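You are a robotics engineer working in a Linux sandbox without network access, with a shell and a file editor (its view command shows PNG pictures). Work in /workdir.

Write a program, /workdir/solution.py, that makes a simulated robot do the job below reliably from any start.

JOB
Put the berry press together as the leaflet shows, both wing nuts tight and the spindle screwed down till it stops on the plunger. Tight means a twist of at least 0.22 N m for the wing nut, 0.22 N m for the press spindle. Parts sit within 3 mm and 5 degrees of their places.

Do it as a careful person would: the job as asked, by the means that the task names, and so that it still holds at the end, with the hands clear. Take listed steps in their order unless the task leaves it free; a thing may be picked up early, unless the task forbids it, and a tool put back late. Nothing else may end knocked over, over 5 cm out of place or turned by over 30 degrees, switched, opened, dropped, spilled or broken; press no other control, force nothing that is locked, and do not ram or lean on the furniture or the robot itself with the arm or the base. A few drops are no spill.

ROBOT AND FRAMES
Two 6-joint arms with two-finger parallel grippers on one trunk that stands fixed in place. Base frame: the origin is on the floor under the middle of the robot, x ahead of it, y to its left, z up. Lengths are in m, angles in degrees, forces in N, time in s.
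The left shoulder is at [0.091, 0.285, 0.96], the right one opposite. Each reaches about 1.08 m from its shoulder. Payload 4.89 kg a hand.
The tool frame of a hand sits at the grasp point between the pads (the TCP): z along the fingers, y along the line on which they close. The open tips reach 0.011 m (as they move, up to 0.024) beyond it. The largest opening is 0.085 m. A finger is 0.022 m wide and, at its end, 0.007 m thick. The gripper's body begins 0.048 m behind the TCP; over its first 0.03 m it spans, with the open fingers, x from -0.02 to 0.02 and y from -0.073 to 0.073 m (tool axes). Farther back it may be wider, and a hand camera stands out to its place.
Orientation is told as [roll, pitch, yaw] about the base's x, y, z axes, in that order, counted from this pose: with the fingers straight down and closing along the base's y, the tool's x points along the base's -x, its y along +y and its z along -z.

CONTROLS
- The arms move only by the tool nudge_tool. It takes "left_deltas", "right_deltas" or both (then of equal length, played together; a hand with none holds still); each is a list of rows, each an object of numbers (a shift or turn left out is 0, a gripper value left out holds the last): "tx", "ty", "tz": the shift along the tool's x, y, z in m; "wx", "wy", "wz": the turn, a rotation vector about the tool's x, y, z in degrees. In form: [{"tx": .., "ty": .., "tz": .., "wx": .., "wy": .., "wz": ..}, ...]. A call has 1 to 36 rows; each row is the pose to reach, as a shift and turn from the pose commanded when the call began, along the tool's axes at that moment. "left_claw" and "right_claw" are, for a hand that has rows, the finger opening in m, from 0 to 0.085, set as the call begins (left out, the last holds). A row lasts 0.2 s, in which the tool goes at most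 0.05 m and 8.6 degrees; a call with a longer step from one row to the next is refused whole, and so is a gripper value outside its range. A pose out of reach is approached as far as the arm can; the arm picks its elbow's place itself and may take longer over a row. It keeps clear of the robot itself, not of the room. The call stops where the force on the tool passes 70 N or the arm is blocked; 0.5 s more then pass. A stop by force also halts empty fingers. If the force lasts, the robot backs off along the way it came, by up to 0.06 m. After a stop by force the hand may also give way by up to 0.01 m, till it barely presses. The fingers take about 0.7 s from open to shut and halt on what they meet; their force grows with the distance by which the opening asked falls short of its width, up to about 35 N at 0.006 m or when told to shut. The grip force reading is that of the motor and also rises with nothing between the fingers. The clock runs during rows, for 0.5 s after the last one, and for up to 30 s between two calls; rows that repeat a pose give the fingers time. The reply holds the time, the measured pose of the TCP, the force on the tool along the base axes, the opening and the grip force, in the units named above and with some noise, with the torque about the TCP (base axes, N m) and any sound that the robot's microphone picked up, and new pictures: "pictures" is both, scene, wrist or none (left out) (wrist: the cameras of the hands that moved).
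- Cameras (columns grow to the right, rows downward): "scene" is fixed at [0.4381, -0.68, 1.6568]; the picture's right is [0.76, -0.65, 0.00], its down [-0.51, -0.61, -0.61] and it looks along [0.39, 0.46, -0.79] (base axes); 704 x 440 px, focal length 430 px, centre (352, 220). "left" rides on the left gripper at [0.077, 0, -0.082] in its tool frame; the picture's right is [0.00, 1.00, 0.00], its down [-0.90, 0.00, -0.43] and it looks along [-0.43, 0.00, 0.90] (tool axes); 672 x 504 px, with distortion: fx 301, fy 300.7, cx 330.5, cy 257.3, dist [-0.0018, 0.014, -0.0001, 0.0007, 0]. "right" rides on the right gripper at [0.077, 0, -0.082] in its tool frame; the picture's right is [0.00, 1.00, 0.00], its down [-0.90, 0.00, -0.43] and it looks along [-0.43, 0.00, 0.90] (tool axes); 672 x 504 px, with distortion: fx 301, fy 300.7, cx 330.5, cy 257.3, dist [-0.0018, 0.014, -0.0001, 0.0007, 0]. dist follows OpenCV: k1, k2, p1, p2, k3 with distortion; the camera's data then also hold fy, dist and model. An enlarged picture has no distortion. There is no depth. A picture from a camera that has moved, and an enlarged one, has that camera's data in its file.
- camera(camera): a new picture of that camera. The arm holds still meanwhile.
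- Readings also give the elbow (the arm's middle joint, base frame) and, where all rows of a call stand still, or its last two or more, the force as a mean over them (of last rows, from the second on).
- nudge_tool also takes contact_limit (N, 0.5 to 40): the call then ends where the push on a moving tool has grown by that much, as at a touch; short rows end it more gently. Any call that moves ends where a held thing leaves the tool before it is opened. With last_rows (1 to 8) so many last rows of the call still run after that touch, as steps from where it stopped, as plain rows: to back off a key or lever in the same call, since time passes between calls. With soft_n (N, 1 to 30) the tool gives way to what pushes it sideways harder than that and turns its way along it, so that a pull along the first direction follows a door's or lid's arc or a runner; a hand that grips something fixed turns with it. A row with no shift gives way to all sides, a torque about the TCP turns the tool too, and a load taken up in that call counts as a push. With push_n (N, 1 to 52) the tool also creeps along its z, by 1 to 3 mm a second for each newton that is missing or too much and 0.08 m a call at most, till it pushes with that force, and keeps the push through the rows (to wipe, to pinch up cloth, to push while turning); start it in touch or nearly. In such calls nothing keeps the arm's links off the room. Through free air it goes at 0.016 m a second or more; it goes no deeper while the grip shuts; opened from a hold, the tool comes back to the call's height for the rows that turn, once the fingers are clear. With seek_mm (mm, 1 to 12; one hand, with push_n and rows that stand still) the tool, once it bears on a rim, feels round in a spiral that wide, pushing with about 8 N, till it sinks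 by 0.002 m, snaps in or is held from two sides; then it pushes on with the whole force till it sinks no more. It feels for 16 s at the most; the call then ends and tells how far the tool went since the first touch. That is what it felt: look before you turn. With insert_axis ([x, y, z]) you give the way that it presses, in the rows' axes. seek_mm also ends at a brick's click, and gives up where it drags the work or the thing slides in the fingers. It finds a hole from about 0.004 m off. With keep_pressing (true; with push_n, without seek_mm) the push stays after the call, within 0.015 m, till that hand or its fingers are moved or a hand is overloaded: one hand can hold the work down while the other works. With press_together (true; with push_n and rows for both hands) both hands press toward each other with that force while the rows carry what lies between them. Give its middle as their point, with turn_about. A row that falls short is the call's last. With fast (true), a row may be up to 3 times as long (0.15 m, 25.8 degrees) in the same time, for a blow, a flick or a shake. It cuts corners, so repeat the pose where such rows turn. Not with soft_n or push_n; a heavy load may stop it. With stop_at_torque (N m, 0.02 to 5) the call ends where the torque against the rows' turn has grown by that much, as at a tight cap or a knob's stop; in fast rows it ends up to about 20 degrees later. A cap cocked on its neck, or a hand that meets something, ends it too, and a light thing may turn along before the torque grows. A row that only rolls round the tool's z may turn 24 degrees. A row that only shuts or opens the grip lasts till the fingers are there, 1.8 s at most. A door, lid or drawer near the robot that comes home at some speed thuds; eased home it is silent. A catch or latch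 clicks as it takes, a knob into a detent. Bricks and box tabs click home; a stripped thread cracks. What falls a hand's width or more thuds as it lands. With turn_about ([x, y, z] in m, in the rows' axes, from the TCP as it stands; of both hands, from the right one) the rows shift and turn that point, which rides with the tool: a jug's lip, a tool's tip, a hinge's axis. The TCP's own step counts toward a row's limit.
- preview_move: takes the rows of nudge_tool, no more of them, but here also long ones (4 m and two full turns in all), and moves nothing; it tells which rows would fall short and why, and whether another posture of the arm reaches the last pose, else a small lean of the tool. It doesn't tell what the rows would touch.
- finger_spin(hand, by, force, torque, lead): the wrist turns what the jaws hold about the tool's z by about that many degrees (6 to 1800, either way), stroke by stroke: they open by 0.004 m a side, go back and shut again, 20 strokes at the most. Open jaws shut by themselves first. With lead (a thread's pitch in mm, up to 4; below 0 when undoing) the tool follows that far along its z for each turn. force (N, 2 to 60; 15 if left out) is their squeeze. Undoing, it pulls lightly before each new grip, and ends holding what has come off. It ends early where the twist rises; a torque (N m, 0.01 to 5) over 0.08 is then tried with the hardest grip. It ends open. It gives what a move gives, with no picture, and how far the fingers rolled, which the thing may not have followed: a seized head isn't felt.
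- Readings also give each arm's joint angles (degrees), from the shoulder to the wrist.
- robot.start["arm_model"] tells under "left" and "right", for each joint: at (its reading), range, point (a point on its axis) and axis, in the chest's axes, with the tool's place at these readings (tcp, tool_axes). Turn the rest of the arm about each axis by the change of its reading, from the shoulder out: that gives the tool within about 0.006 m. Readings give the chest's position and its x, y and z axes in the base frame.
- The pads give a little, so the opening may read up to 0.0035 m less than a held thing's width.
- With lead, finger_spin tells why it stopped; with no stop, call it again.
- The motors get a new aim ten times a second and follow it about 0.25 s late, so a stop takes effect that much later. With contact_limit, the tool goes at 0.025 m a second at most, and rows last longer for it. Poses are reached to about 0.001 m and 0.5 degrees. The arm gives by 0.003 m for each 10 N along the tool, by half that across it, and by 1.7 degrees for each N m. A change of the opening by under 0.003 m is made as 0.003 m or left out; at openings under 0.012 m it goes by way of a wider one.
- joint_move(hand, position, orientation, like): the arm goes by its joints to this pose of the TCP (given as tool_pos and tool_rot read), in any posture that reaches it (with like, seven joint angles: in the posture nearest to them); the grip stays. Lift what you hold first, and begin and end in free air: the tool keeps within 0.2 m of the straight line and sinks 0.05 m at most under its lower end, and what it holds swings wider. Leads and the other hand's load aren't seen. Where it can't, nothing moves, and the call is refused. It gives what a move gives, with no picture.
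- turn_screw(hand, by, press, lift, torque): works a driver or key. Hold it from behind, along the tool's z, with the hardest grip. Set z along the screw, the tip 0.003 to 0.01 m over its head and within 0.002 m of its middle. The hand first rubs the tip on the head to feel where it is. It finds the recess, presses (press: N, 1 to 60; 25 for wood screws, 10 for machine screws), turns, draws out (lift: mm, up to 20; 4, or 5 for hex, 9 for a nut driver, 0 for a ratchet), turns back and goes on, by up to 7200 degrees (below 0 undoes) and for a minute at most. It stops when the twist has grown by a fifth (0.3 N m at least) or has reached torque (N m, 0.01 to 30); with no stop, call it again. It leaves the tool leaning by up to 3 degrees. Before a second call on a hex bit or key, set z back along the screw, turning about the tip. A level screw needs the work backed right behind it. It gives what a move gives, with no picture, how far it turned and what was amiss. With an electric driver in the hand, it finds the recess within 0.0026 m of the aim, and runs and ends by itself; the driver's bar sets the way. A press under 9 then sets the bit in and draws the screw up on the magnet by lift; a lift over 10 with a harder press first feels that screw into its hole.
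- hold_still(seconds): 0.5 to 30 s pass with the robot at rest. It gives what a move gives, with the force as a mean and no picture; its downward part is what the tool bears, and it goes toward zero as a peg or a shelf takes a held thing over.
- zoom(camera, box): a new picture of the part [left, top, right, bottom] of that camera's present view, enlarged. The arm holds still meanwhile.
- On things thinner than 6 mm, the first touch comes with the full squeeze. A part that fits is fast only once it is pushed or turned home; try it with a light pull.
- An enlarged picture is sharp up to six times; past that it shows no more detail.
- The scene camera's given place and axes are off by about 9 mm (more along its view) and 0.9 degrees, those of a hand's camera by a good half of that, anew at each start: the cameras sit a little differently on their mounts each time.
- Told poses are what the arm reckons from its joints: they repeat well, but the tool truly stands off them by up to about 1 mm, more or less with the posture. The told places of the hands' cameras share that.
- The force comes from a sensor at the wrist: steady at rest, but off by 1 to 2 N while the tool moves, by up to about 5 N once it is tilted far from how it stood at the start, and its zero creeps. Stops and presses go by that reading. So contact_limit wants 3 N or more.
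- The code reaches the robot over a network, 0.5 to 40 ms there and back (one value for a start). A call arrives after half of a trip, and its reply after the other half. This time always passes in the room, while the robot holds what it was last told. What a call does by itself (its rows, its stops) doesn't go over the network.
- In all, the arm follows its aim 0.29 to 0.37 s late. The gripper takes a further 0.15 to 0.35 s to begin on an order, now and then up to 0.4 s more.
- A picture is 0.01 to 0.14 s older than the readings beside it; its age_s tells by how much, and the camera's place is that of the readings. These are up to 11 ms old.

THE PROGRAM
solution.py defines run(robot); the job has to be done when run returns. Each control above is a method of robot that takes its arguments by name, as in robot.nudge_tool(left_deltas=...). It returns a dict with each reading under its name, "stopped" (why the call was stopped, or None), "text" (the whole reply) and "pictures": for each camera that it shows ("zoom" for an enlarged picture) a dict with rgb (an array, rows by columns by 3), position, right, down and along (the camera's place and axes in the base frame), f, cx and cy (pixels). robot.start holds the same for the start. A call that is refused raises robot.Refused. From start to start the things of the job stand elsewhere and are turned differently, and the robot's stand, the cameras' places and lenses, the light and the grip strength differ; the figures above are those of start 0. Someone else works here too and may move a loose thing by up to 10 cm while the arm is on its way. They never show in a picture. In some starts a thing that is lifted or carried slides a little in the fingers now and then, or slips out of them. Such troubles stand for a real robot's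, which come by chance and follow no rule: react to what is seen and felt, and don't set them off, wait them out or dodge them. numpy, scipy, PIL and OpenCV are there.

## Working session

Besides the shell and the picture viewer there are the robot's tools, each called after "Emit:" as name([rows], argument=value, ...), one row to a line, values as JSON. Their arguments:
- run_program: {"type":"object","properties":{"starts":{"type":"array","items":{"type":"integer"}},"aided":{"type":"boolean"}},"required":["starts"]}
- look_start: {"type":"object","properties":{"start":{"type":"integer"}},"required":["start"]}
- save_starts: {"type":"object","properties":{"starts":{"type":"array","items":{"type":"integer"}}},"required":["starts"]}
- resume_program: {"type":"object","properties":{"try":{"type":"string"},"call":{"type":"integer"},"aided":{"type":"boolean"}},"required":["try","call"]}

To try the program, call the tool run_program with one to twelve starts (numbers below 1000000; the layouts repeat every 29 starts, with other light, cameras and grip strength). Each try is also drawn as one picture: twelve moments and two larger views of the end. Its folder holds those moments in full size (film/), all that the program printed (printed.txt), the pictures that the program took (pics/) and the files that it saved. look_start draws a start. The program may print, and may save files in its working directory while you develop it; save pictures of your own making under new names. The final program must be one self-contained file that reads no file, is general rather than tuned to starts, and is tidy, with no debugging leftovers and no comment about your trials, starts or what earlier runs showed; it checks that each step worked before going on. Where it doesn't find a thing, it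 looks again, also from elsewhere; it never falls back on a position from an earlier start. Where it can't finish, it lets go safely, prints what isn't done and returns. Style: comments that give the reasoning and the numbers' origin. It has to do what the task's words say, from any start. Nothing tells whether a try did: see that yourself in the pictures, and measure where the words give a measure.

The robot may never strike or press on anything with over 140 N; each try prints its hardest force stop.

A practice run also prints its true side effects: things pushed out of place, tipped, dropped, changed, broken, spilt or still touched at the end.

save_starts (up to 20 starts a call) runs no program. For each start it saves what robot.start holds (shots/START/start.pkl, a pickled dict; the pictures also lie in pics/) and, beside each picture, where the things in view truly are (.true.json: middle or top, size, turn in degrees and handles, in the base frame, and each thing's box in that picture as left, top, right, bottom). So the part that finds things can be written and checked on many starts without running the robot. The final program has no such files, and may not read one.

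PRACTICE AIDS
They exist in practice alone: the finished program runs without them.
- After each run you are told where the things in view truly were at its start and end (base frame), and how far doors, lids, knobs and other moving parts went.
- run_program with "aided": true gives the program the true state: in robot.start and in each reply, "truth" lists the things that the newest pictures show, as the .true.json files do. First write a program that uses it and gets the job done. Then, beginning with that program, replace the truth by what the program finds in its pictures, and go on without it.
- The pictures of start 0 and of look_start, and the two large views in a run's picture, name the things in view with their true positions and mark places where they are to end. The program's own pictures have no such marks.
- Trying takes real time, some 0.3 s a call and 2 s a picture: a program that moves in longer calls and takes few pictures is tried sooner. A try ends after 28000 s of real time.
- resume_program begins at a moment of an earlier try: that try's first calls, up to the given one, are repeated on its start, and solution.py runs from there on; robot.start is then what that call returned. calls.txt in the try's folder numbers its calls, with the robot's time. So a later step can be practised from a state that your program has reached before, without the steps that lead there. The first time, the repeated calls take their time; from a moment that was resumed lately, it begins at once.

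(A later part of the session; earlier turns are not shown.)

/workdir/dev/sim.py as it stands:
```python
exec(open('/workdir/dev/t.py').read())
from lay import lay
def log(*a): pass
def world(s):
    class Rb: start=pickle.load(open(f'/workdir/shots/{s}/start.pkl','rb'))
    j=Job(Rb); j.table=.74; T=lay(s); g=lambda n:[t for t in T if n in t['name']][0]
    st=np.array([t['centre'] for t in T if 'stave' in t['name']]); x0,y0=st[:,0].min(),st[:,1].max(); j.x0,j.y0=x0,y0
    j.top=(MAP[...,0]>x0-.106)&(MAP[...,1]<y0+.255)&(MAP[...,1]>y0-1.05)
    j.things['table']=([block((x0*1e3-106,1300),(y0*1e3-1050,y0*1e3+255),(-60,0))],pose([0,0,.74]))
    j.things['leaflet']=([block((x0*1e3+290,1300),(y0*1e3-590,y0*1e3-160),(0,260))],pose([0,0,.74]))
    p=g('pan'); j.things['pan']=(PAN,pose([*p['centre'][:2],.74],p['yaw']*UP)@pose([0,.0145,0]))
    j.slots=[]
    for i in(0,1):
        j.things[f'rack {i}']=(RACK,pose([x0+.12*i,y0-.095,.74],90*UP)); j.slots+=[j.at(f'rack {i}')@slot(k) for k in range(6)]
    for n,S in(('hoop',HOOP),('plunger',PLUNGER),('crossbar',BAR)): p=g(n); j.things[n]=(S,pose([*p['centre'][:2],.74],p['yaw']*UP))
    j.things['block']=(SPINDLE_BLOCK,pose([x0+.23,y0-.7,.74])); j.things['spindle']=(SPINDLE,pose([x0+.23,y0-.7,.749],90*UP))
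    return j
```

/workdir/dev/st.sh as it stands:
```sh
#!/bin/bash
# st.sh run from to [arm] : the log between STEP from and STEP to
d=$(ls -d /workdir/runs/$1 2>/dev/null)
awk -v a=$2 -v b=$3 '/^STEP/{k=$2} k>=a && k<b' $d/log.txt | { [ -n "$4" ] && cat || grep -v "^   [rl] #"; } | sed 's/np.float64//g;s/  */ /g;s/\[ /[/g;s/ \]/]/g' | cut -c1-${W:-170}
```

```bash
cd /workdir; cat dev/s.sh dev/pn.py dev/nv.py dev/dry.py; sed -n 238,254p src/p7*; W=170 dev/s.sh 032_start54 17 18 | head -70
```

```text
#!/bin/bash
W=${W:-150} /workdir/dev/st.sh $1 $2 $3 | grep -v "^ way\|^twist\|^STROKE\|crossing" | awk '/^short/{s=s" "$2; next} {if(s) print "short" s; s=""; print}' | sed 's/wing nut/nut/g;s/array//g;s/-0\. /0 /g;s/ 0\. / 0 /g;s/ 0\. / 0 /g'
# pn.py run:view:state ... : offline pan fit
exec(open('/workdir/dev/t.py').read())
models=dict(PAN=PAN,RACK=RACK,HOOP=HOOP,PLUNGER=PLUNGER,BAR=BAR,NUT=NUT,SPINDLE=SPINDLE,STAVE=STAVE,SPINDLE_BLOCK=SPINDLE_BLOCK)
def loadjob(run,k):
    st=pickle.load(open(f'/workdir/runs/{run}/state{k}.pkl','rb')); j=Job.__new__(Job); j.__dict__.update(st['job'])
    def mks(d): s=Solid.__new__(Solid); s.__dict__.update(d); return s
    j.things={n:(models[s] if isinstance(s,str) else [mks(d) for d in s],T) for n,(s,T) in st['things'].items()}
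    return j
if sys.argv[0].endswith('pn.py'):
  PP={}
  for a in sys.argv[1:]:
    run,n,k=a.split(':'); n=int(n); P=PP.setdefault(run,None) or PP.__setitem__(run,views(run)) or PP[run]
    j=loadjob(run,k); V=[mk(P[n+i]) for i in range(3)]; old=j.at('pan'); t=time.time()
    for off,span in ((pose([.008,-.01,0],7*UP),18*MM),(pose([.06,.07,0]),18*MM)):
        T=scan_edges(V,j.pan_edges,[old@off@spin(a) for a in range(-14,16,2)],square(span,1.5*MM))
        T,q,_=fit_edges(V,j.pan_edges,T,FLAT); print(a,show(old)[[0,1,2,5]],show(T)[[0,1,2,5]],round(q,2),'%.0fs'%(time.time()-t))
# nv.py run:n ... : crop of picture with the logged fit drawn
exec(open('/workdir/dev/t.py').read())
import re
def logged(run,n):
    for l in open(f'/workdir/runs/{run}/log.txt'):
        m=re.match(r'(refit|sight) ([a-z ]+?)( \d)? %d '%n,l)
        if m:
            a=[np.array(x.split(),float) for x in re.findall(r'\[([^\]]*)\]',l)]; a=[x for x in a if len(x)==6][0]
            return m[2],pose(a[:3]/1000,a[3:])
if sys.argv[0].endswith('nv.py'):
  ims=[]; PP={}
  for a in sys.argv[1:]:
    run,n=a.split(':'); n=int(n); P=PP.setdefault(run,None) or PP.__setitem__(run,views(run)) or PP[run]; v=mk(P[n]); k,T=logged(run,n); S=SOLIDS[k]
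    c=v.pixels(carry(T,middle_of(S))); r=int(1.25*radius_of(S)/v.pixel_size(T[:3,3]))
    col=[]
    for im in (v.rgb[:,:,::-1].copy(),draw(v,carry(T,visible_edges(v,S,T)[0]))):
        im=cv2.resize(cv2.getRectSubPix(im,(2*r,2*r),tuple(map(float,c))),(300,300)); cv2.putText(im,a[-12:],(4,16),0,.5,(0,255,255),2); col.append(im)
    ims.append(vs(col))
  cv2.imwrite('/workdir/v/a.png',vs([hs(ims[i:i+5]) for i in range(0,len(ims),5)]))
# dry.py layouts... : kinematic dry run with perfect perception
exec(open('/workdir/dev/sim.py').read())
VERB='-v' in sys.argv
def log(*a):
    if VERB: print(*a)
STAT={}
def play(self,poses,claw=None,**o):
    for T in poses:
        if self.posture(T)[0]>STRETCH+.008 or abs(self.posture(T)[1])>171: STAT['far']=STAT.get('far',0)+1; log('FAR',self.posture(T))
    self.told=self.aim=poses[-1]; self.stopped=None; STAT['rows']=STAT.get('rows',0)+len(poses)+2.5; STAT['calls']=STAT.get('calls',0)+1
    if claw is not None: self.width=claw if claw>0 else getattr(self,"gw",0)
Arm.touch_down=lambda s:None; Arm.play=play; Arm.look=lambda *a,**k:None; Grip.holds=lambda s,a:True
class Dry(Job):
    def refit(s,*a,**k): return True
    def triangulate(s,*a,**k): return True
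    def sight(s,name,*a,**k):
        arm=s.nearest(s.middle(name))
        return any(s.travel(arm,T,.085) for T in islice(s.viewpoints(arm,s.middle(name),.16+radius_of(s.things[name][0])),3))
    def hunt(s,*a): return True
    def sight_pan(s): return s.sight("pan")
    def take(s,move,lift=True): move.arm.gw=move.grip.width; s.mv.append(move.arm.side[0]+move.name[0]); Job.take(s,move,lift)
    def in_hand(s,*a): pass
    def lower(s,goal): s.move.arm.move(goal@s.held); return 0
    def tighten(s): return True
    def screw(s,name,th):
        s.regrip(name,th,False); s.place(name,shifted(s.at(name),(th.seat-th.start)*UP)); s.let_go(th.opening)
def setup(s,seed=None):
    j=world(s); j.__class__=Dry; j.mv=[]; STAT.clear()
    for k,T in enumerate(j.slots): j.things[f'stave {k}']=(STAVE,T)
    rng=np.random.default_rng(s if seed is None else seed)
    nuts=[t for t in lay(s) if 'nut' in t['name']]
    for k in range(2):
        if k<len(nuts) and seed is None: p,yaw=np.r_[nuts[k]['centre'][:2],.74],nuts[k]['yaw']
        else:
            ok=(j.room()>.024)&(MAP[...,0]<j.x0+.3)&(abs(MAP[...,1]-j.y0+.05)<.17); p=MAP[ok][rng.integers(ok.sum())]+.74*UP; yaw=rng.uniform(0,360)
        j.things[f'wing nut {k}']=(NUT,pose(p,yaw*UP)@pose([0,12*MM,NUT_RADIUS*MM],90*X))
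    if seed is not None: shake(j,rng)
    return j
def dry(s,seed=None):
    t=time.time(); j=setup(s,seed); msg='ok'
    try:
        for name,step in j.steps()[1:]: step()
    except Trouble as e: msg='FAIL '+name+': '+str(e)
    print(s,seed,msg,' '.join(j.mv).replace('rs ','+').replace('ls ','-'),STAT,'%.0fs'%(time.time()-t),flush=True); return j
def shake(j,rng):
    for n in ('hoop','plunger','crossbar'):
        S,T=j.things[n]
        for _ in range(50):
            U=shifted(T,rng.uniform(.03,.1)*toward(rng.uniform(0,360)))@spin(rng.uniform(-30,30)); P=carry(U,skin(S))
            if least_gap(P,np.zeros(len(P)),j.others(n,'table'))>.012 and P[:,0].min()>j.x0-.1 and P[:,1].min()>j.y0-1.04: j.things[n]=(S,U); break
if sys.argv[0].endswith('dry.py'):
    for a in sys.argv[1:]:
        if a!='-v': dry(*map(int,a.split(':')))
# Grips on standing parts. The staves by the posts are held by their edges, as no finger fits between stave and post;
# the others by their faces, as no finger fits between two staves.
STAVE_EDGES = [Grip((0, 0, 86), yaw, 22, 10) for yaw in (0, 180)]
STAVE_FACES = [Grip((0, 0, 86), yaw, 12, 10, tilt, spare=4) for yaw in (90, -90) for tilt in tilts(10, 20, 30)]
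HOOP_GRIPS = [Grip((0, 57.5, 8), yaw, 23, 6, frame=T) for T in all_round(np.eye(4)) for yaw in (0, 180)] + \
             [low_grip(T @ pose([0, 57.5 * MM, MM]), yaw, 23, tilt, cost=4)
              for T in all_round(np.eye(4)) for yaw in (0, 180) for tilt in tilts(15, 30)[1:]]
PLUNGER_GRIPS = [Grip((0, 0, 104), yaw, 39.8, 10, tilt) for yaw in range(0, 360, 30) for tilt in tilts(15, 30)]
BAR_GRIPS = [Grip((0, 0, 8), yaw, 30, 5) for yaw in (0, 180)] + \
            [low_grip(pose((BAR_HEIGHT + 1) * MM * UP), yaw, 28, tilt, cost=10)
             for yaw in range(0, 360, 15) for tilt in tilts(15, 23, 30, 37, 45)]
NUT_GRIPS = [Grip((0, 0, 6), yaw, 2 * NUT_RADIUS, 3, spare=6) for yaw in (0, 180)]
HUB_GRIPS = [Grip((0, 0, 87), yaw, 22, 7, spare=8) for yaw in (0, 180)]
SPINDLE_GRIPS = HUB_GRIPS + [Grip((0, 0, 87), yaw, 22, 7, tilt)
                             for yaw in (22, -22, 158, 202) for tilt in tilts(10, 15, 20, 25, 30)[1:]]
STANDING_GRIPS = {
    'stave': STAVE_EDGES + STAVE_FACES, 'hoop': HOOP_GRIPS, 'plunger': PLUNGER_GRIPS, 'crossbar': BAR_GRIPS,
STEP 17 call 591 real 1271
sight nut 1 150 [962. 90.] [974.8 85.9 749.1 57. -85.5 -84.5] from last [-2. -1.] 0.62 0.99
TAKE left nut 1 [974.8 85.9 749.1 57. -85.5 -84.5] -> [720. -30. 740. 0 0 90.] grip [0.2 16. 18.7 82.9 -84. 58.3] 0.054
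refit nut 1 151 [977.3 83.4 749.1 57. -85.5 -84.5] moved [2.5 -2.5 0.] 0.0
MISHAP the second nut 0 call 599 the nut is no longer there 
pan 152 [811.4 -179. 739.8 0 0 -89.] moved [-0.1 -0.2 -0.2] 0.88
sight nut 1 156 [1024. 144.] [1035.1 137.9 749. 73.1 -78. -94.5] from last [60. 54.] 0.65 0.99
TAKE left nut 1 [1035.1 137.9 749. 73.1 -78. -94.5] -> [731.1 -34. 749.1 73.1 -78. -94.5] grip [-4.5 15.6 21.2 104.9 -78.8 61.] 0.052000000000000005
refit nut 1 157 [1035.3 138.2 749.2 74.5 -78. -94.1] moved [0.2 0.3 0.2] 0.71
MISHAP the second nut 1 call 624 the nut could not be lifted 
pan 158 [811.3 -179.1 739.9 0 0 -89.] moved [-0.1 -0.1 -0.2] 0.91
sight spindle 162 [978. -450.] [979. -450.7 748.5 0 0 89.9] from last [-1. 1.] 0.76 0.84
hunt nut 1 163 6 (0.35, ([731.1, -34. , 749.1])) (0.96, ([1049.6, 130.1, 748.9])) (0.41, ([1234. , 54.3, 747.6])) (0.33, ([1085.4, 28.4, 751.1]))
inspect nut 1 169 6 [1049.6 130.1 748.9] [1049.7 129.3 748.9 -57.9 -76.7 56.1] tilt 91 0.63
TAKE left nut 1 [1049.7 129.3 748.9 -57.9 -76.7 56.1] -> [730.1 -36. 749.2 -73.1 -57. 33.3] grip [4.7 -15.9 21. -74.4 -100. -44.1] 0.052000000000000005
refit nut 1 175 [1049.7 129.5 749.1 -57.6 -77.4 56.2] moved [-0.1 0.2 0.2] 0.7
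MISHAP the second nut 2 call 672 the nut is not in the fingers 
pan 176 [811.3 -179.1 740. 0 0 -89.] moved [0.1 0 -0.1] 0.88
hunt nut 1 179 6 (0.35, ([731.1, -34. , 749.1])) (0.87, ([1077.5, 100.8, 754.2])) (0.41, ([1236.4, 51.4, 749.9])) (0.33, ([1091.1, 23.4, 751.]))
inspect nut 1 185 6 [1077.5 100.8 754.2] [1080.1 109.3 748.6 89. 28.8 53.6] tilt 89 0.74
MISHAP the second nut 3 call 708 the nut lies where no hand can take it 
pan 191 [811.3 -179. 739.8 0 0 -89.] moved [0 0.1 -0.2] 0.89
hunt nut 1 194 6 (0.35, ([731.1, -34. , 749.1])) (0.92, ([1078.5, 105.6, 755.4])) (0.47, ([1236.4, 52.6, 748.3])) (0.33, ([1162.7, 34.4, 751.1]))
inspect nut 1 200 6 [1078.5 105.6 755.4] [1080.2 109.3 748.6 -31.7 96.9 -85.4] tilt 89 0.71
MISHAP the second nut 4 call 741 the nut lies where no hand can take it 
pan 206 [811.4 -178.9 739.8 0 0 -89.] moved [0.1 0.1 -0.2] 0.91
sight spindle 210 [978. -450.] [979.1 -450.5 748.5 0 0 89.9] from last [-1. 1.] 0.74 0.84
hunt nut 1 211 6 (0.35, ([731.1, -34. , 749.1])) (0.93, ([1079.4, 106.4, 754.5])) (0.47, ([1236.7, 52.5, 748.3])) (0.33, ([1152.7, 33. , 751.]))
inspect nut 1 217 6 [1079.4 106.4 754.5] [1080.2 109.3 748.6 89.2 28.9 53.5] tilt 89 0.71
MISHAP the second nut 5 call 777 the nut lies where no hand can take it 
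pan 223 [811.4 -179. 739.8 0 0 -89.] moved [0. 0 -0.2] 0.91
hunt nut 1 226 6 (0.35, ([731.1, -34. , 749.1])) (0.91, ([1079.5, 106. , 755.2])) (0.47, ([1236. , 52.9, 748.2])) (0.33, ([1180.1, 35.4, 751.]))
inspect nut 1 232 6 [1079.5 106. 755.2] [1080.2 109.3 748.7 -31.1 96.5 -85.5] tilt 89 0.67
MISHAP the second nut 6 call 810 the nut lies where no hand can take it 
pan 238 [811.4 -179. 739.9 0 0 -89.] moved [0 0 -0.1] 0.91
hunt nut 1 241 6 (0.35, ([731.1, -34. , 749.1])) (0.92, ([1080. , 106.9, 754.8])) (0.47, ([1235.7, 52.4, 748.6])) (0.33, ([1087.4, 43. , 751.]))
inspect nut 1 247 6 [1080. 106.9 754.8] [1080. 109.2 748.9 89.1 28.8 53.8] tilt 89 0.72
MISHAP the second nut 7 call 843 the nut lies where no hand can take it 
pan 253 [811.3 -179. 739.9 0 0 -89.] moved [-0.1 0 -0.2] 0.9
sight spindle 257 [978. -450.] [978.8 -450.6 748.6 0 0 90.1] from last [-1. 1.] 0.73 0.84
hunt nut 1 258 6 (0.35, ([731.1, -34. , 749.1])) (0.91, ([1079. , 105.6, 755.3])) (0.47, ([1235.9, 52.4, 748.2])) (0.33, ([1127.9, 39.6, 751.]))
inspect nut 1 264 6 [1079. 105.6 755.3] [1080.2 109.3 748.5 89.2 28.9 53.6] tilt 89 0.65
MISHAP the second nut 8 call 879 the nut lies where no hand can take it 
pan 270 [811.2 -179. 739.8 0 0 -89.] moved [0 0 -0.2] 0.9
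hunt nut 1 273 6 (0.35, ([731.1, -34. , 749.1])) (0.93, ([1079. , 105.8, 755.4])) (0.47, ([1237.6, 51.2, 749.3])) (0.33, ([1143.7, 22.2, 751.]))
inspect nut 1 279 6 [1079. 105.8 755.4] [1080.3 109.2 748.6 -31.4 97. -85.2] tilt 89 0.7
MISHAP the second nut 9 call 912 the nut lies where no hand can take it 
pan 285 [811.3 -179.1 739.8 0 0 -89.] moved [0. -0.1 -0.2] 0.89
hunt nut 1 288 6 (0.35, ([731.1, -34. , 749.1])) (0.91, ([1080. , 106. , 752.8])) (0.47, ([1236.6, 52. , 748.1])) (0.33, ([1179.1, 17.6, 751.]))
inspect nut 1 294 6 [1080. 106. 752.8] [1080.1 109.3 748.8 -31.3 97. -85.] tilt 89 0.64
MISHAP the second nut 10 call 945 the nut lies where no hand can take it 
pan 300 [811.4 -179. 739.9 0 0 -89.] moved [0.1 0.1 -0.2] 0.9
sight spindle 304 [978. -450.] [978.9 -450.7 748.5 0 0 90.] from last [-1. 1.] 0.7 0.84
hunt nut 1 305 6 (0.35, ([731.1, -34. , 749.1])) (0.93, ([1079.4, 106.9, 755.])) (0.47, ([1235.8, 52.2, 748.1])) (0.33, ([1107.5, 4.6, 751.]))
inspect nut 1 311 6 [1079.4 106.9 755.] [1080.1 109.4 748.8 -31.4 96.9 -85.3] tilt 89 0.73
MISHAP the second nut 11 call 981 the nut lies where no hand can take it 
```

```bash
cd /workdir; W=170 dev/s.sh 032_start45 17 18 | head -30; cat src/p4*
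```

```text
STEP 17 call 674 real 1325
sight nut 1 162 [712. 260.] [700.1 255.2 748.4 51.7 77.7 61.9] from last [0. 3.] 0.61 0.99
MISHAP the second nut 0 call 678 the nut lies where no hand can take it 
pan 163 [794.9 -140.2 739.6 0 0 -87.9] moved [-0.2 -0.3 0.1] 0.78
sight nut 1 167 [712. 260.] [699.9 255.2 748.4 51.7 77.6 61.7] from last [0. 4.] 0.65 0.99
MISHAP the second nut 1 call 690 the nut lies where no hand can take it 
pan 168 [795. -140.2 739.6 0 0 -87.9] moved [0.1 0 0.2] 0.76
sight spindle 172 [978. -400.] [979. -401.3 747.9 0 0 90.4] from last [-1. 0.] 0.6 0.84
sight nut 1 174 [712. 258.] [700.2 255.2 748.4 51.5 77.4 62.2] from last [0. 2.] 0.61 0.99
sight nut 1 176 [712. 258.] [700.1 255.2 748.4 51.4 77.4 62.2] from last [0. 2.] 0.63 0.99
MISHAP the second nut 2 call 707 the nut lies where no hand can take it 
pan 177 [794.8 -140.1 739.5 0 0 -87.9] moved [-0.2 0.1 0.1] 0.78
sight nut 1 181 [712. 260.] [700. 255.5 748.4 51.4 77.4 62.2] from last [0. 4.] 0.61 0.99
MISHAP the second nut 3 call 718 the nut lies where no hand can take it 
pan 182 [794.8 -140.1 739.5 0 0 -88.] moved [-0.1 0 0.1] 0.79
sight nut 1 186 [712. 258.] [700.1 254.9 748.4 51.6 77.7 61.8] from last [0. 1.] 0.63 0.99
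MISHAP the second nut 4 call 729 the nut lies where no hand can take it 
pan 187 [795. -140.2 739.6 0 0 -87.9] moved [0.2 -0.1 0.1] 0.78
sight spindle 191 [978. -400.] [979.4 -400.9 747.9 0 0 90.5] from last [-1. 1.] 0.67 0.84
sight nut 1 193 [712. 258.] [700.1 255.2 748.4 51.8 77.7 61.8] from last [0. 2.] 0.66 0.99
sight nut 1 195 [712. 258.] [700.3 255.4 748.4 62.3 73.3 74.2] from last [0. 2.] 0.6 0.98
MISHAP the second nut 5 call 746 the nut lies where no hand can take it 
pan 196 [794.8 -140. 739.5 0 0 -88.] moved [-0.2 0.2 0.] 0.79
sight nut 1 200 [712. 258.] [700.1 255.3 748.4 51.6 77.5 62.1] from last [0. 1.] 0.66 0.99
MISHAP the second nut 6 call 757 the nut lies where no hand can take it 
pan 201 [794.9 -140.2 739.4 0 0 -87.9] moved [0. -0.2 -0.] 0.77
sight nut 1 205 [712. 258.] [700. 255.2 748.4 51.7 77.7 61.9] from last [0. 2.] 0.61 0.99
MISHAP the second nut 7 call 768 the nut lies where no hand can take it 
pan 206 [795. -140.1 739.6 0 0 -87.9] moved [0.1 0.1 0.2] 0.76
sight spindle 210 [978. -400.] [979.2 -401. 747.8 0 0 90.5] from last [-1. 1.] 0.68 0.84
# ------------------------------------------------------------------------------------------------ finding by colour

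CELL = 2 * MM
MAP_X, MAP_Y = np.arange(0.50, 1.20, CELL), np.arange(-1.0, 0.70, CELL)     # all that the two arms can reach
MAP = np.stack(np.meshgrid(MAP_X, MAP_Y, [0.0], indexing='ij'), -1)[:, :, 0]


def cell_of(points):
    """The map's cell under each point, as a pair of indices."""
    cells = np.clip(((points - MAP[0, 0]) / CELL).round().astype(int)[..., :2], 0, np.array(MAP.shape[:2]) - 1)
    return cells[..., 0], cells[..., 1]


def open_share(view, things=()):
    """0 where a picture shows the hand or one of the things, else 1."""
    mask = np.ones(view.rgb.shape[:2], 'f4')
    for solids, T in (view.hand, *things):
        for solid in solids:
            corners = carry(T, solid.corners)
            if ((corners - view.eye) @ view.pose[:3, 2]).min() > -20 * MM:
                cv2.fillConvexPoly(mask, cv2.convexHull(view.pixels(corners).astype('i4')), 0)
    return cv2.erode(mask, np.ones((9, 9)))


def wood_colour(views, table):
    """The table's hue to this camera: it is what most of the surface in reach shows."""
    hues = []
    for view in views:
        at = view.pixels(MAP[75:275:5, 125:725:5] + table * UP)
        hues.append(sample(view.colour, at)[view.inside(at) & (sample(open_share(view), at) > 0.5)][:, :2])
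    hues = np.vstack(hues)
    return np.median(hues[(hues[:, 0] < 0.6) & (hues[:, 1] > 0.25)], 0)


def plan_view(views, tone, height, things=(), scant=0.001):
    """The tone that the views agree on at one height, as a map; things at other heights smear out.

    Steep views count most. Where they count little more than `scant` in all, the map fades.
    """
    total, weight = np.zeros(MAP.shape[:2], 'f4'), np.full(MAP.shape[:2], scant, 'f4')
    for view in views:
        at = view.pixels(MAP + height * UP)
        steep = -unit(MAP + height * UP - view.eye)[..., 2]
        share = view.inside(at) * sample(open_share(view, things), at) * steep ** 4
        total += share * sample(view.tone(tone), at)
        weight += share
    return total / weight


def stencil(look, yaw):
    """A filter that gives the mean tone on a shape less a multiple of that around it."""
    ticks = np.arange(-look.size // 2, look.size // 2 + 1) * CELL / MM
    a, b = np.meshgrid(ticks, ticks, indexing='ij')
    c, s, _ = toward(yaw)
    x, y = c * a + s * b, c * b - s * a
    on, off = look.shape(x, y), look.surround(x, y) & ~look.shape(x, y)
    return (on / on.sum() - look.strict * off / off.sum()).astype('f4')


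def disc(radius, hole=0.0):
    return lambda x, y: (np.hypot(x, y) <= radius) & (np.hypot(x, y) >= hole)


def best_match(chart, look, allowed=True):
    """Where a shape fits a map best: its score, and a pose at height 0."""
    best = (-1.0, np.eye(4))
    for yaw in look.yaws:
        scores = np.where(allowed, cv2.filter2D(chart, -1, stencil(look, yaw)), -1)
        cell = np.unravel_index(scores.argmax(), scores.shape)
        if scores[cell] > best[0]:
            best = (scores[cell], pose(MAP[cell], yaw * UP))
    return best


def stave_row(x, y):
    return (abs(x) < 3 * SLOT_PITCH) & (abs(x % SLOT_PITCH - SLOT_PITCH / 2) < 6) & (abs(y) < 11)


# How a part shows from above: its tone, the heights in mm at which that shows, its shape and its surround (tests of
# x and y in mm), the reach of both, the least score that counts, how much the tone counts against it in the surround
# (more for small parts, which a corner of the leaflet would mimic), and the turns to try.
Look = namedtuple('Look', 'tone heights shape surround size least strict yaws', defaults=(1, [0]))
LOOKS = {
    'pan': Look('red', [55], disc(116), disc(135), 135, 0.35),
    'rack': Look('oak', [70, 100], stave_row, lambda x, y: (abs(x) < 140) & (abs(y) < 24), 145, 0.12,
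                 yaws=range(84, 97, 2)),
    'crossbar': Look('red', [BAR_HEIGHT], lambda x, y: (abs(x) < 114) & (abs(y) < 15) & (np.hypot(x, y) > 14),
                     lambda x, y: (abs(x) < 130) & (abs(y) < 30), 135, 0.3, yaws=range(0, 180, 3)),
    'hoop': Look('metal', [HOOP_HEIGHT], disc(69, 46), disc(80, 35), 80, 0.3),
    'plunger': Look('metal', [PLUNGER_HEIGHT], disc(20), disc(34), 35, 0.25),
    'spindle': Look('metal', [SPINDLE_FOOT + SPINDLE_LENGTH], disc(11), disc(30), 30, 0.1, strict=2),
    'wing nut': Look('metal', [NUT_RADIUS + 3], disc(17), disc(40), 40, 0.1, strict=2.5),
}


def spot(views, name, table, allowed=True, things=()):
    """The rough pose of a part that stands on the table, or None; what the known things cover is left out."""
    look = LOOKS[name]
    chart = np.mean([plan_view(views, look.tone, table + h * MM, things, 0.15) for h in look.heights], 0)
    score, T = best_match(chart.astype('f4'), look, allowed)
    spot.score = score  #dev
    return shifted(T, table * UP) if score > look.least else None


def postures(kind, rough):
    """The ways in which a part that was set down may be resting where it was spotted, each at all its turns."""
    if kind == 'wing nut':
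        # It stands, or lies on its barrel with the wings level, with one of them on the table, or with both.
        rests = [NUT_LYING @ spin(roll) for roll in (0, 17.5, -17.5)] + [pose([0, 10 * MM, 14.2 * MM], 120.8 * X)]
        return [[rough @ spin(yaw) for yaw in range(0, 180, 10)]] + \
               [[rough @ spin(yaw) @ T for yaw in range(0, 360, 12)] for T in rests]
    if kind == 'spindle':
        return [[shifted(rough, SPINDLE_FOOT * MM * UP) @ spin(yaw) for yaw in range(90, 270, 6)]]
    return [[rough @ spin(yaw) for yaw in ((0, -2, 2) if kind == 'crossbar' else (0,))]]


# ------------------------------------------------------------------------------------------------ fallen parts

TONES = {'stave': {'oak'}, 'hoop': {'metal', 'oak'}, 'plunger': {'oak', 'metal'}, 'crossbar': {'red'},
         'wing nut': {'metal'}, 'spindle': {'metal', 'oak'}, 'pan': {'red'}, 'leaflet': {'metal', 'oak', 'red'}}


def likely_poses(solids, grid, score, count):
    """Unlike poses at which a part fills the best scores of a grid, each with its merit, the best first.

    Of many random poses the best 400 are bettered by ever smaller random steps.
    """
    random, cell = np.random.default_rng(0), grid[1, 0, 0, 0] - grid[0, 0, 0, 0]
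    middle, size = middle_of(solids), radius_of(solids)
    body, padded = filling(solids, 120) - middle, np.pad(score, 1, constant_values=-1)

    def merit(turns, places, points=body):
        cells = (places[:, None] + points @ turns.transpose(0, 2, 1) - grid[0, 0, 0]) / cell + 1.5
        cells = np.clip(cells.astype(int), 0, np.array(padded.shape) - 1)
        # Seen from above, a part seems to reach higher than it does; so of two equal poses the lower one wins.
        return padded[tuple(cells.T)].mean(0) - (places[:, 2] - grid[0, 0, 0, 2])

    chances = np.maximum(score.ravel(), 0).astype(float) ** 2 + 1e-12
    turns = Rotation.from_quat(random.normal(size=(60000, 4))).as_matrix()
    places = grid.reshape(-1, 3)[random.choice(len(chances), len(turns), p=chances / chances.sum())]
    places = places - np.einsum('nij,nj->ni', turns, random.choice(body, len(turns)))
    best = merit(turns, places, body[:30]).argsort()[-400:]
    turns, places = turns[best], places[best]
    merits = merit(turns, places)
    for step in np.geomspace(size / 4, cell / 4, 250):
        jog = random.normal(0, step, (2, *places.shape)) * random.random((2, len(places), 1))
        tried = turns @ Rotation.from_rotvec(1.5 * jog[0] / size).as_matrix(), places + jog[1]
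        new = merit(*tried)
        better = new > merits
        turns[better], places[better], merits[better] = tried[0][better], tried[1][better], new[better]
    found = []
    for k in merits.argsort()[::-1]:
        T = pose(places[k], turns[k])
        if len(found) < count and all(abs(carry(T, body) - carry(S, body)).max() > size / 6 for _, S in found):
            found.append((merits[k], T))
    return [(worth, T @ pose(-middle)) for worth, T in found]


def best_fit(views, solids, guesses, things, table):
    """Fits guesses at a part's pose to the edges, then variants of the best one; gives a quality and a pose."""
    random, size, body = np.random.default_rng(0), radius_of(solids), filling(solids, 200)
    centre = pose(body.mean(0))                             # turning about it keeps shift and turn apart
    ball = carry(guesses[0], middle_of(solids) + lattice([-size] * 3, [1.1 * size] * 3, size / 4).reshape(-1, 3))
    before = {view: [thing for thing in things if hidden(ball, view.eye, [thing], 5 * MM).any()] for view in views}
    # Quarter turns after which the part covers much of itself: the colours alone can't tell those poses apart.
    twins = [centre @ pose(turn=R) @ inv(centre) for R in Rotation.create_group('O').as_matrix()]
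    twins = [T for T in twins if within(solids, carry(T, body)).mean() > 0.4]
    # And a long part that is shifted along its length still matches most of its edges.
    twins += [pose(s * size * np.eye(3)[body.var(0).argmax()]) for s in np.linspace(-0.35, 0.35, 12)]

    def edges_of(view, T):
        points, tangents = visible_edges(view, solids, T @ inv(centre), before[view])
        return points - centre[:3, 3], tangents

    def fit(guess):
        T = guess @ centre
        for shift, turn in ((4 * MM, 10), (2 * MM, 5)):
            T, quality, _ = fit_edges(views, edges_of, T, [shift] * 3 + [turn] * 3, reach=shift)
        shown, T = sum(len(edges_of(view, T)[0]) for view in views), T @ inv(centre)
        shown /= 1 + sum(len(visible_edges(view, solids, T)[0]) for view in views)
        sunk = table - carry(T, corners_of(solids))[:, 2].min()
        # Few edges fit by chance more easily, no part lies in the table, and most land the right way up.
        return quality * shown ** 0.25 - 0.03 * max(sunk / MM - 2, 0) + 0.02 * T[2, 2], T

    best = max(map(fit, guesses), key=first)
    for _ in range(3):
        jogs = [pose(random.normal(0, size / 8, 3), random.normal(0, 12, 3)) for _ in range(16)]
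        variants = twins + [centre @ jog @ inv(centre) for jog in jogs]
        last, best = best, max([best] + [fit(best[1] @ T) for T in variants], key=first)
        if best[0] < last[0] + 0.02 and best[0] > 0.5:
            break
    return best
```

```bash
cd /workdir; python dev/nv.py 032_start45:162 032_start54:150 032_start54:151 032_start54:157 032_start54:175; dev/st.sh 032_start54 17 18 | head -0; grep -n "" runs/032_start54/log.txt | awk -F: '$1>0' | sed -n '/refit wing nut 1 157/,/MISHAP/p' | cut -c1-230 | head -30; grep "wing nut\|^hoop\|^plunger" runs/032_start45/log.txt | head -12 | cut -c1-200
```

```text
677:refit wing nut 1 157 [1035.3  138.2  749.2   74.5  -78.   -94.1] moved [0.2 0.3 0.2] 0.71
678:   l #618 t1013 [1004.7  149.   782.2] err [-0.5  0.6  0. ] [-0.1  0.1  0.1] F [ 0.6 -2.5  1.4] Tz 0.170 w 52.5    
679:   l #619 t1015 [1015.4  145.3  765.4] err [0.5 0.1 0.4] [ 0.  -0.2  0.1] F [ 0.5 -2.8  2.2] Tz 0.200 w 52.5  {'contact_limit': 6}  
680:   l #620 t1016 [1015.4  144.8  765.1] err [ 0.2 -0.5 -0.1] [ 0. -0.  0.] F [ 0.1 -2.7  2. ] Tz 0.190 w 52.5    
681:   l #621 t1017 [1015.2  144.7  764.1] err [ 0.  -0.6 -0.1] [ 0. -0.  0.] F [ 0.2 -2.9  2.3] Tz 0.220 w 52.5    
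682:   l #622 t1018 [1015.3  144.7  764. ] err [ 0.1 -0.6  0.8] [-0.1 -0.1  0.1] F [ 1.  -2.6  4.6] Tz 0.200 w 52.5    
683:   l #623 t1020 [1015.2  144.6  765.2] err [ 0.  -0.7  2. ] [-0.1  0.2 -0.2] F [-0.4 -4.2  5.4] Tz 0.170 w 43.6 c0   
684:   l #624 t1021 [1015.3  145.4  781.7] err [ 0.1  0.1 -1.5] [ 0.   0.2 -0.1] F [ 0.3 -3.2  0.9] Tz 0.220 w 8.9   the held thing left the tool 
685:MISHAP the second wing nut 1 call 624 the wing nut could not be lifted 
candidate wing nut 0 [866. 388.] 0.52
sight wing nut 0 36 [866. 386.] [873.1 397.7 748.7  86.4 -34.3 -11.4] from last [ 0. -2.] 0.7 0.99
candidate wing nut 1 [710. 258.] 0.49
sight wing nut 1 38 [712. 260.] [700.3 255.3 748.4  66.   71.   78.7] from last [2. 2.] 0.56 0.98
hoop [ 781.6 -386.8  739.1    0.     0.     1. ]
plunger [ 783.8 -627.8  738.6    0.     0.    -0.1]
wing nut 0 [873.1 397.7 748.7  86.4 -34.3 -11.4]
wing nut 1 [700.3 255.3 748.4  66.   71.   78.7]
sight wing nut 0 137 [866. 386.] [873.1 397.5 748.7  89.8 -25.6 -20.9] from last [-1. -1.] 0.68 0.99
TAKE left wing nut 0 [873.1 397.5 748.7  89.8 -25.6 -20.9] -> [720.   20.  739.5   0.    0.   60. ] grip [  0.7  16.4  17.4  80.1  77.  -64.5] 0.054
refit wing nut 0 138 [873.3 397.8 748.7  87.7 -24.3 -21.8] moved [ 0.2  0.3 -0. ] 0.76
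in hand wing nut 0 139 [ 0.5  0.1  0.1  0.4 -0.1 -1. ] 0.43
```

View /workdir/v/a.png

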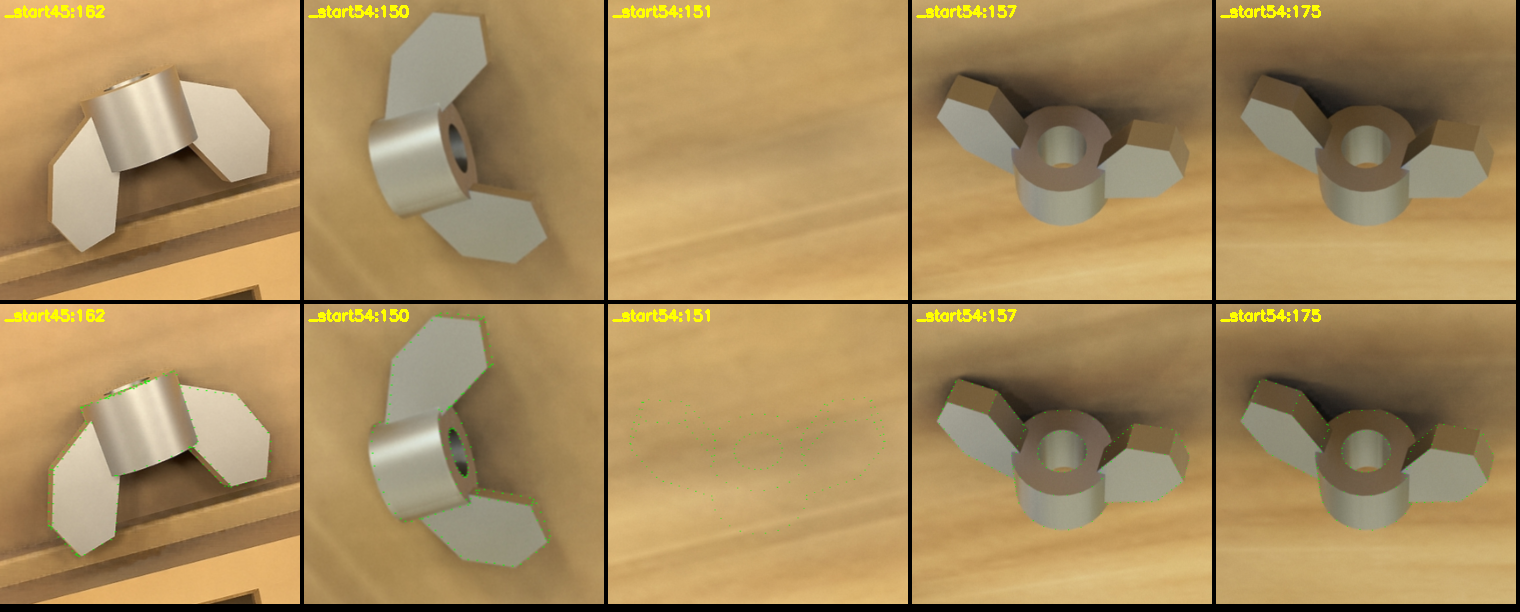

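```bash
cd /workdir; grep "wing nut" runs/032_start42/log.txt | head -32 | cut -c1-190 | sed 's/wing nut/nut/g;s/  */ /g'; cat dev/x_nut.py; cat src/p0_dev.py; cat dev/sim.py
```

```text
candidate nut 0 [950. 328.] 0.52
sight nut 0 36 [950. 328.] [943.4 317.2 748.3 35.5 107. 112. ] from last [0. 0.] 0.71 0.99
candidate nut 1 [1080. 122.] 0.49
sight nut 1 38 [1080. 122.] [1073.9 134.7 748.5 87.3 25.3 27.5] from last [0. 0.] 0.73 0.99
nut 0 [943.4 317.2 748.3 35.5 107. 112. ]
nut 1 [1073.9 134.7 748.5 87.3 25.3 27.5]
sight nut 0 121 [950. 328.] [943.2 317.1 748.5 34.9 108.7 110.3] from last [0. 1.] 0.72 0.99
TAKE left nut 0 [943.2 317.1 748.5 34.9 108.7 110.3] -> [649.4 28.3 748.4 6.2 127. 127.2] grip [ 1.1 13.9 15.5 77.5 -52.9 49.2] 0.048299999999999996
refit nut 0 122 [941.9 319.6 748.5 34.9 108.7 110.3] moved [-1.2 2.5 0. ] 0.0
MISHAP the first nut 0 call 383 the nut is no longer there 
sight nut 0 127 [974. 264.] [975.1 249. 754. 25.8 146.5 85.4] from last [ 24. -63.] 0.7 0.99
TAKE left nut 0 [975.1 249. 754. 25.8 146.5 85.4] -> [ 655.9 29.8 748.4 29.6 -110.4 -110.4] grip [ 2.7 19.1 9.7 68.6 -61.6 47.6] 0.048299999999999996
refit nut 0 128 [975.4 249.6 753.8 25.7 146.6 84. ] moved [ 0.3 0.6 -0.2] 0.66
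in hand nut 0 129 [-1.2 -0. -0.1 -0. 0. 0.3] 0.35
in hand nut 0 130 [-0.1 0. -0.4 0.4 0.6 -0. ] 0.42
refit nut 0 131 [ 658.7 31. 748.5 29.6 -110.7 -111.8] moved [2.8 1.2 0.1] 0.31
sight nut 0 133 [654. 52.] [645.2 40.1 748.7 57.3 101.8 112.8] from last [ 4. 12.] 0.72 0.99
TAKE right nut 0 [645.2 40.1 748.7 57.3 101.8 112.8] -> [ 661.3 -332.1 748.6 91.1 25.5 50.2] grip [ 3.2 16.2 14.9 73.1 109.7 -112.2] 0.0443
refit nut 0 134 [644.6 38.5 748.3 56.6 100.7 113.3] moved [-0.6 -1.6 -0.4] 0.38
in hand nut 0 135 [0. 0. 0. 0. 0. 0.] 0.0
in hand nut 0 136 [0. 0. 0. 0. 0. 0.] 0.0
refit nut 0 137 [ 663.7 -328.9 748.5 91. 26.6 50.1] moved [ 2.5 3.2 -0. ] 0.09
sight nut 0 139 [ 674. -342.] [ 676.7 -342.2 739.5 -1.4 1.3 3.2] from last [ 4. -2.] 0.4 0.99
sight nut 0 141 [ 672. -342.] [ 674.1 -339.6 739.5 5.7 1.2 8.7] from last [ 2. -2.] 0.35 0.99
sight nut 0 143 [ 674. -344.] [ 676.1 -345.4 739.5 -7.6 -0.8 0.5] from last [ 4. -4.] 0.27 0.99
hunt nut 0 144 6 (0.66, array([ 674.4, -342.3, 768.4])) (-0.01, array([ 542.7, -318.6, 751.7])) (-0.0, array([ 556.5, -371.8, 750.8]))
inspect nut 0 150 6 [ 674.4 -342.3 768.4] [ 674.5 -342.1 763.3 5.3 -179.9 -0.3] tilt 180 0.66
TAKE right nut 0 [ 674.5 -342.1 763.3 5.3 -179.9 -0.3] -> [ 670. -350. 763. 5.3 -179.9 -0.3] grip [ 0. 0. -6.9 0.2 -0. 0. ] 0.026000000000000002
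refit nut 0 156 [ 673.6 -342.3 763.2 5.3 -179.9 -0.3] moved [-1. -0.2 -0.1] 0.83
in hand nut 0 157 [ 0.1 0.5 0.4 -0. 0.3 0.1] 0.79
in hand nut 0 158 [-0.5 -0. 0.4 0.1 -0.3 0. ] 0.88
refit nut 0 159 [ 670.4 -350.3 763. 5.2 -179.9 0.4] moved [ 0.4 -0.2 0. ] 0.91
def raises(T):
    under = pose(T[:3, 3] - NUT_RADIUS * MM * UP, (bearing(T[:3, 2]) - 90) * UP) @ pose([0, WING_TIP * MM, 0])
    return [low_grip(inv(T) @ under, 90 * side, NUT_SPAN, side * tilt, feels=True) for side in (1, -1) for tilt in (0, 8, 15, 25)]
def run(robot):
    robot = Counted(robot); job = Job(robot)
    skip(job, robot, 0); job.look_round(); skip(job, robot, 1)
    rng = np.random.default_rng(int(job.at('pan')[0, 3] * 1e4)); t0 = time.time(); tally = []; plain = Arm.claw; V = ['']
    def claw(arm, o):
        if o or not V[0]: return plain(arm, o)
        n = job.close_up(arm, NUT, job.at(name), 8 * MM).n; plain(arm, 37 * MM)
        log('SHUT', V[0], n, [round(arm.width * 1000, 1)])
        if arm.width < 42.5 * MM: raise Trouble('slipped')
    Arm.claw = claw; job.in_hand = lambda *a: None; ok = False
    name = min(('wing nut 0', 'wing nut 1'), key=lambda n: job.at(n)[0, 3])
    for k in range(60):
        if time.time() - t0 > 600: break
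        V[0] = ''
        try:
            if not ok: job.fallen.pop(name, None); job.locate(name)
            ok = False; T = job.at(name); roll = np.degrees(np.arcsin(T[2, 0]))
            if T[2, 2] > .9: name = 'wing nut %d' % (1 - int(name[-1])); continue
            takes = [(arm, g) for arm in (job.right, job.left) for _, g in job.takes(arm, name, T, raises(T))] if abs(T[2, 2]) < .2 and abs(roll) > 10 else []
            if len(takes) < 4:
                job.ways = lambda n, s: [(any_grips('wing nut', s, job.table), NUT_LYING @ spin(8))]
                move = next(job.moves(name, T), None); del job.ways
                if move is None: name = 'wing nut %d' % (1 - int(name[-1])); continue
                log('ANY', 'roll %.0f' % roll, move.grip.width); job.transfer(move, 14 * MM); continue
            takes = [t for t in takes if t[0] is takes[0][0]]
            arm, g = takes[rng.integers(len(takes))]; G = T @ g.pose; V[0] = '%d' % round(angle_between(G[:3, 2], -UP))
            log('TRIAL', arm.side, 'roll %.0f' % roll, 'tool', V[0], 'cam', 'up' if G[2, 0] > 0 else 'down')
            job.take(Move(arm, name, g, T, .02), lift=False); tally.append(V[0] + '+'); job.let_go(g.opening); job.move = None; ok = True
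        except (Trouble, ValueError) as e:
            log('MISHAP', e); tally.append(V[0] + ('-' if 'slipped' in str(e) else '?')); job.empty_hand()
    print(*sorted(tally))
import pickle, time  #dev
T0 = time.time(); NPIC = [0]  #dev
def log(*a):  #dev
    np.set_printoptions(precision=2, suppress=True, linewidth=200)  #dev
    with open('log.txt', 'a') as f: print(*a, file=f)  #dev
def show(T): return np.r_[T[:3, 3] * 1000, rotvec(T)].round(1)  #dev
def log_arm(arm, T, claw, options):  #dev
    r = arm.reply  #dev
    log('  ', arm.side[0], '#%d' % arm.robot.n, 't%.0f' % r['t'], (arm.pose[:3, 3] * 1000).round(1), 'err', ((arm.pose - T)[:3, 3] * 1000).round(1), rotvec(arm.pose @ inv(T)).round(1), 'F', arm.force.round(1), 'Tz %.3f' % arm.torque[2], 'w %.1f' % (arm.width * 1000), '' if claw is None else 'c%.0f' % (claw * 1000), options or '', (r['stopped'] or '').split(';')[0].split(': ')[-1], r.get('sound', ''))  #dev
def keep(arm, picture, view):  #dev
    NPIC[0] += 1; view.n = NPIC[0]  #dev
    p = {k: v for k, v in picture.items() if k != 'rgb'}  #dev
    p.update(jpg=cv2.imencode('.jpg', picture['rgb'][:, :, ::-1], [1, 97, cv2.IMWRITE_JPEG_SAMPLING_FACTOR, cv2.IMWRITE_JPEG_SAMPLING_FACTOR_444])[1], tool=arm.pose, width=arm.width, mount=arm.mount, wood=arm.wood, side=arm.side)  #dev
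    with open('views.pkl', 'ab') as f: pickle.dump(p, f)  #dev
import traceback, base64  #dev
STATE = None  #dev
class Counted:  #dev
    def __init__(self, robot): self.r, self.n, self.start, self.Refused = robot, 0, robot.start, robot.Refused  #dev
    def __getattr__(self, k):  #dev
        def f(**a):  #dev
            self.n += 1; r = getattr(self.r, k)(**a)  #dev
            self.truth = r.get('truth') or []  #dev
            if r.get('truth'): pickle.dump((self.n, NPIC[0] + 1, r['truth']), open('truth.pkl', 'ab'))  #dev
            return r  #dev
        return f  #dev
def skip(job, robot, k):  #dev
    models = dict(PAN=PAN, RACK=RACK, HOOP=HOOP, PLUNGER=PLUNGER, BAR=BAR, NUT=NUT, SPINDLE=SPINDLE, STAVE=STAVE, SPINDLE_BLOCK=SPINDLE_BLOCK)  #dev
    arms = dict(left=job.left, right=job.right)  #dev
    if STATE:  #dev
        st = pickle.loads(base64.b64decode(STATE))  #dev
        if k < st['k']: return True  #dev
        if k == st['k']:  #dev
            robot.n = st['n']; job.__dict__.update(st['job']); job.busy = arms[st['busy']]  #dev
            def mk(d): s = Solid.__new__(Solid); s.__dict__.update(d); return s  #dev
            job.things = {n: (models[s] if isinstance(s, str) else [mk(d) for d in s], T) for n, (s, T) in st['things'].items()}  #dev
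            for n, a in arms.items(): a.__dict__.update(st[n])  #dev
    st = dict(k=k, n=robot.n, busy=job.busy.side, job={a: b for a, b in job.__dict__.items() if a not in ('left', 'right', 'busy', 'things')},  #dev
              things={n: (next((m for m in models if models[m] is s), None) or [d.__dict__ for d in s], T) for n, (s, T) in job.things.items()},  #dev
              **{n: {a: b for a, b in arm.__dict__.items() if a not in ('robot', 'reply')} for n, arm in arms.items()})  #dev
    pickle.dump(st, open(f'state{k}.pkl', 'wb')); log('STEP', k, 'call', robot.n, 'real %.0f' % (time.time() - T0))  #dev
exec(open('/workdir/dev/t.py').read())
from lay import lay
def log(*a): pass
def world(s):
    class Rb: start=pickle.load(open(f'/workdir/shots/{s}/start.pkl','rb'))
    j=Job(Rb); j.table=.74; T=lay(s); g=lambda n:[t for t in T if n in t['name']][0]
    st=np.array([t['centre'] for t in T if 'stave' in t['name']]); x0,y0=st[:,0].min(),st[:,1].max(); j.x0,j.y0=x0,y0
    j.top=(MAP[...,0]>x0-.106)&(MAP[...,1]<y0+.255)&(MAP[...,1]>y0-1.05)
    j.things['table']=([block((x0*1e3-106,1300),(y0*1e3-1050,y0*1e3+255),(-60,0))],pose([0,0,.74]))
    j.things['leaflet']=([block((x0*1e3+290,1300),(y0*1e3-590,y0*1e3-160),(0,260))],pose([0,0,.74]))
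    p=g('pan'); j.things['pan']=(PAN,pose([*p['centre'][:2],.74],p['yaw']*UP)@pose([0,.0145,0]))
    j.slots=[]
    for i in(0,1):
        j.things[f'rack {i}']=(RACK,pose([x0+.12*i,y0-.095,.74],90*UP)); j.slots+=[j.at(f'rack {i}')@slot(k) for k in range(6)]
    for n,S in(('hoop',HOOP),('plunger',PLUNGER),('crossbar',BAR)): p=g(n); j.things[n]=(S,pose([*p['centre'][:2],.74],p['yaw']*UP))
    j.things['block']=(SPINDLE_BLOCK,pose([x0+.23,y0-.7,.74])); j.things['spindle']=(SPINDLE,pose([x0+.23,y0-.7,.749],90*UP))
    return j
```

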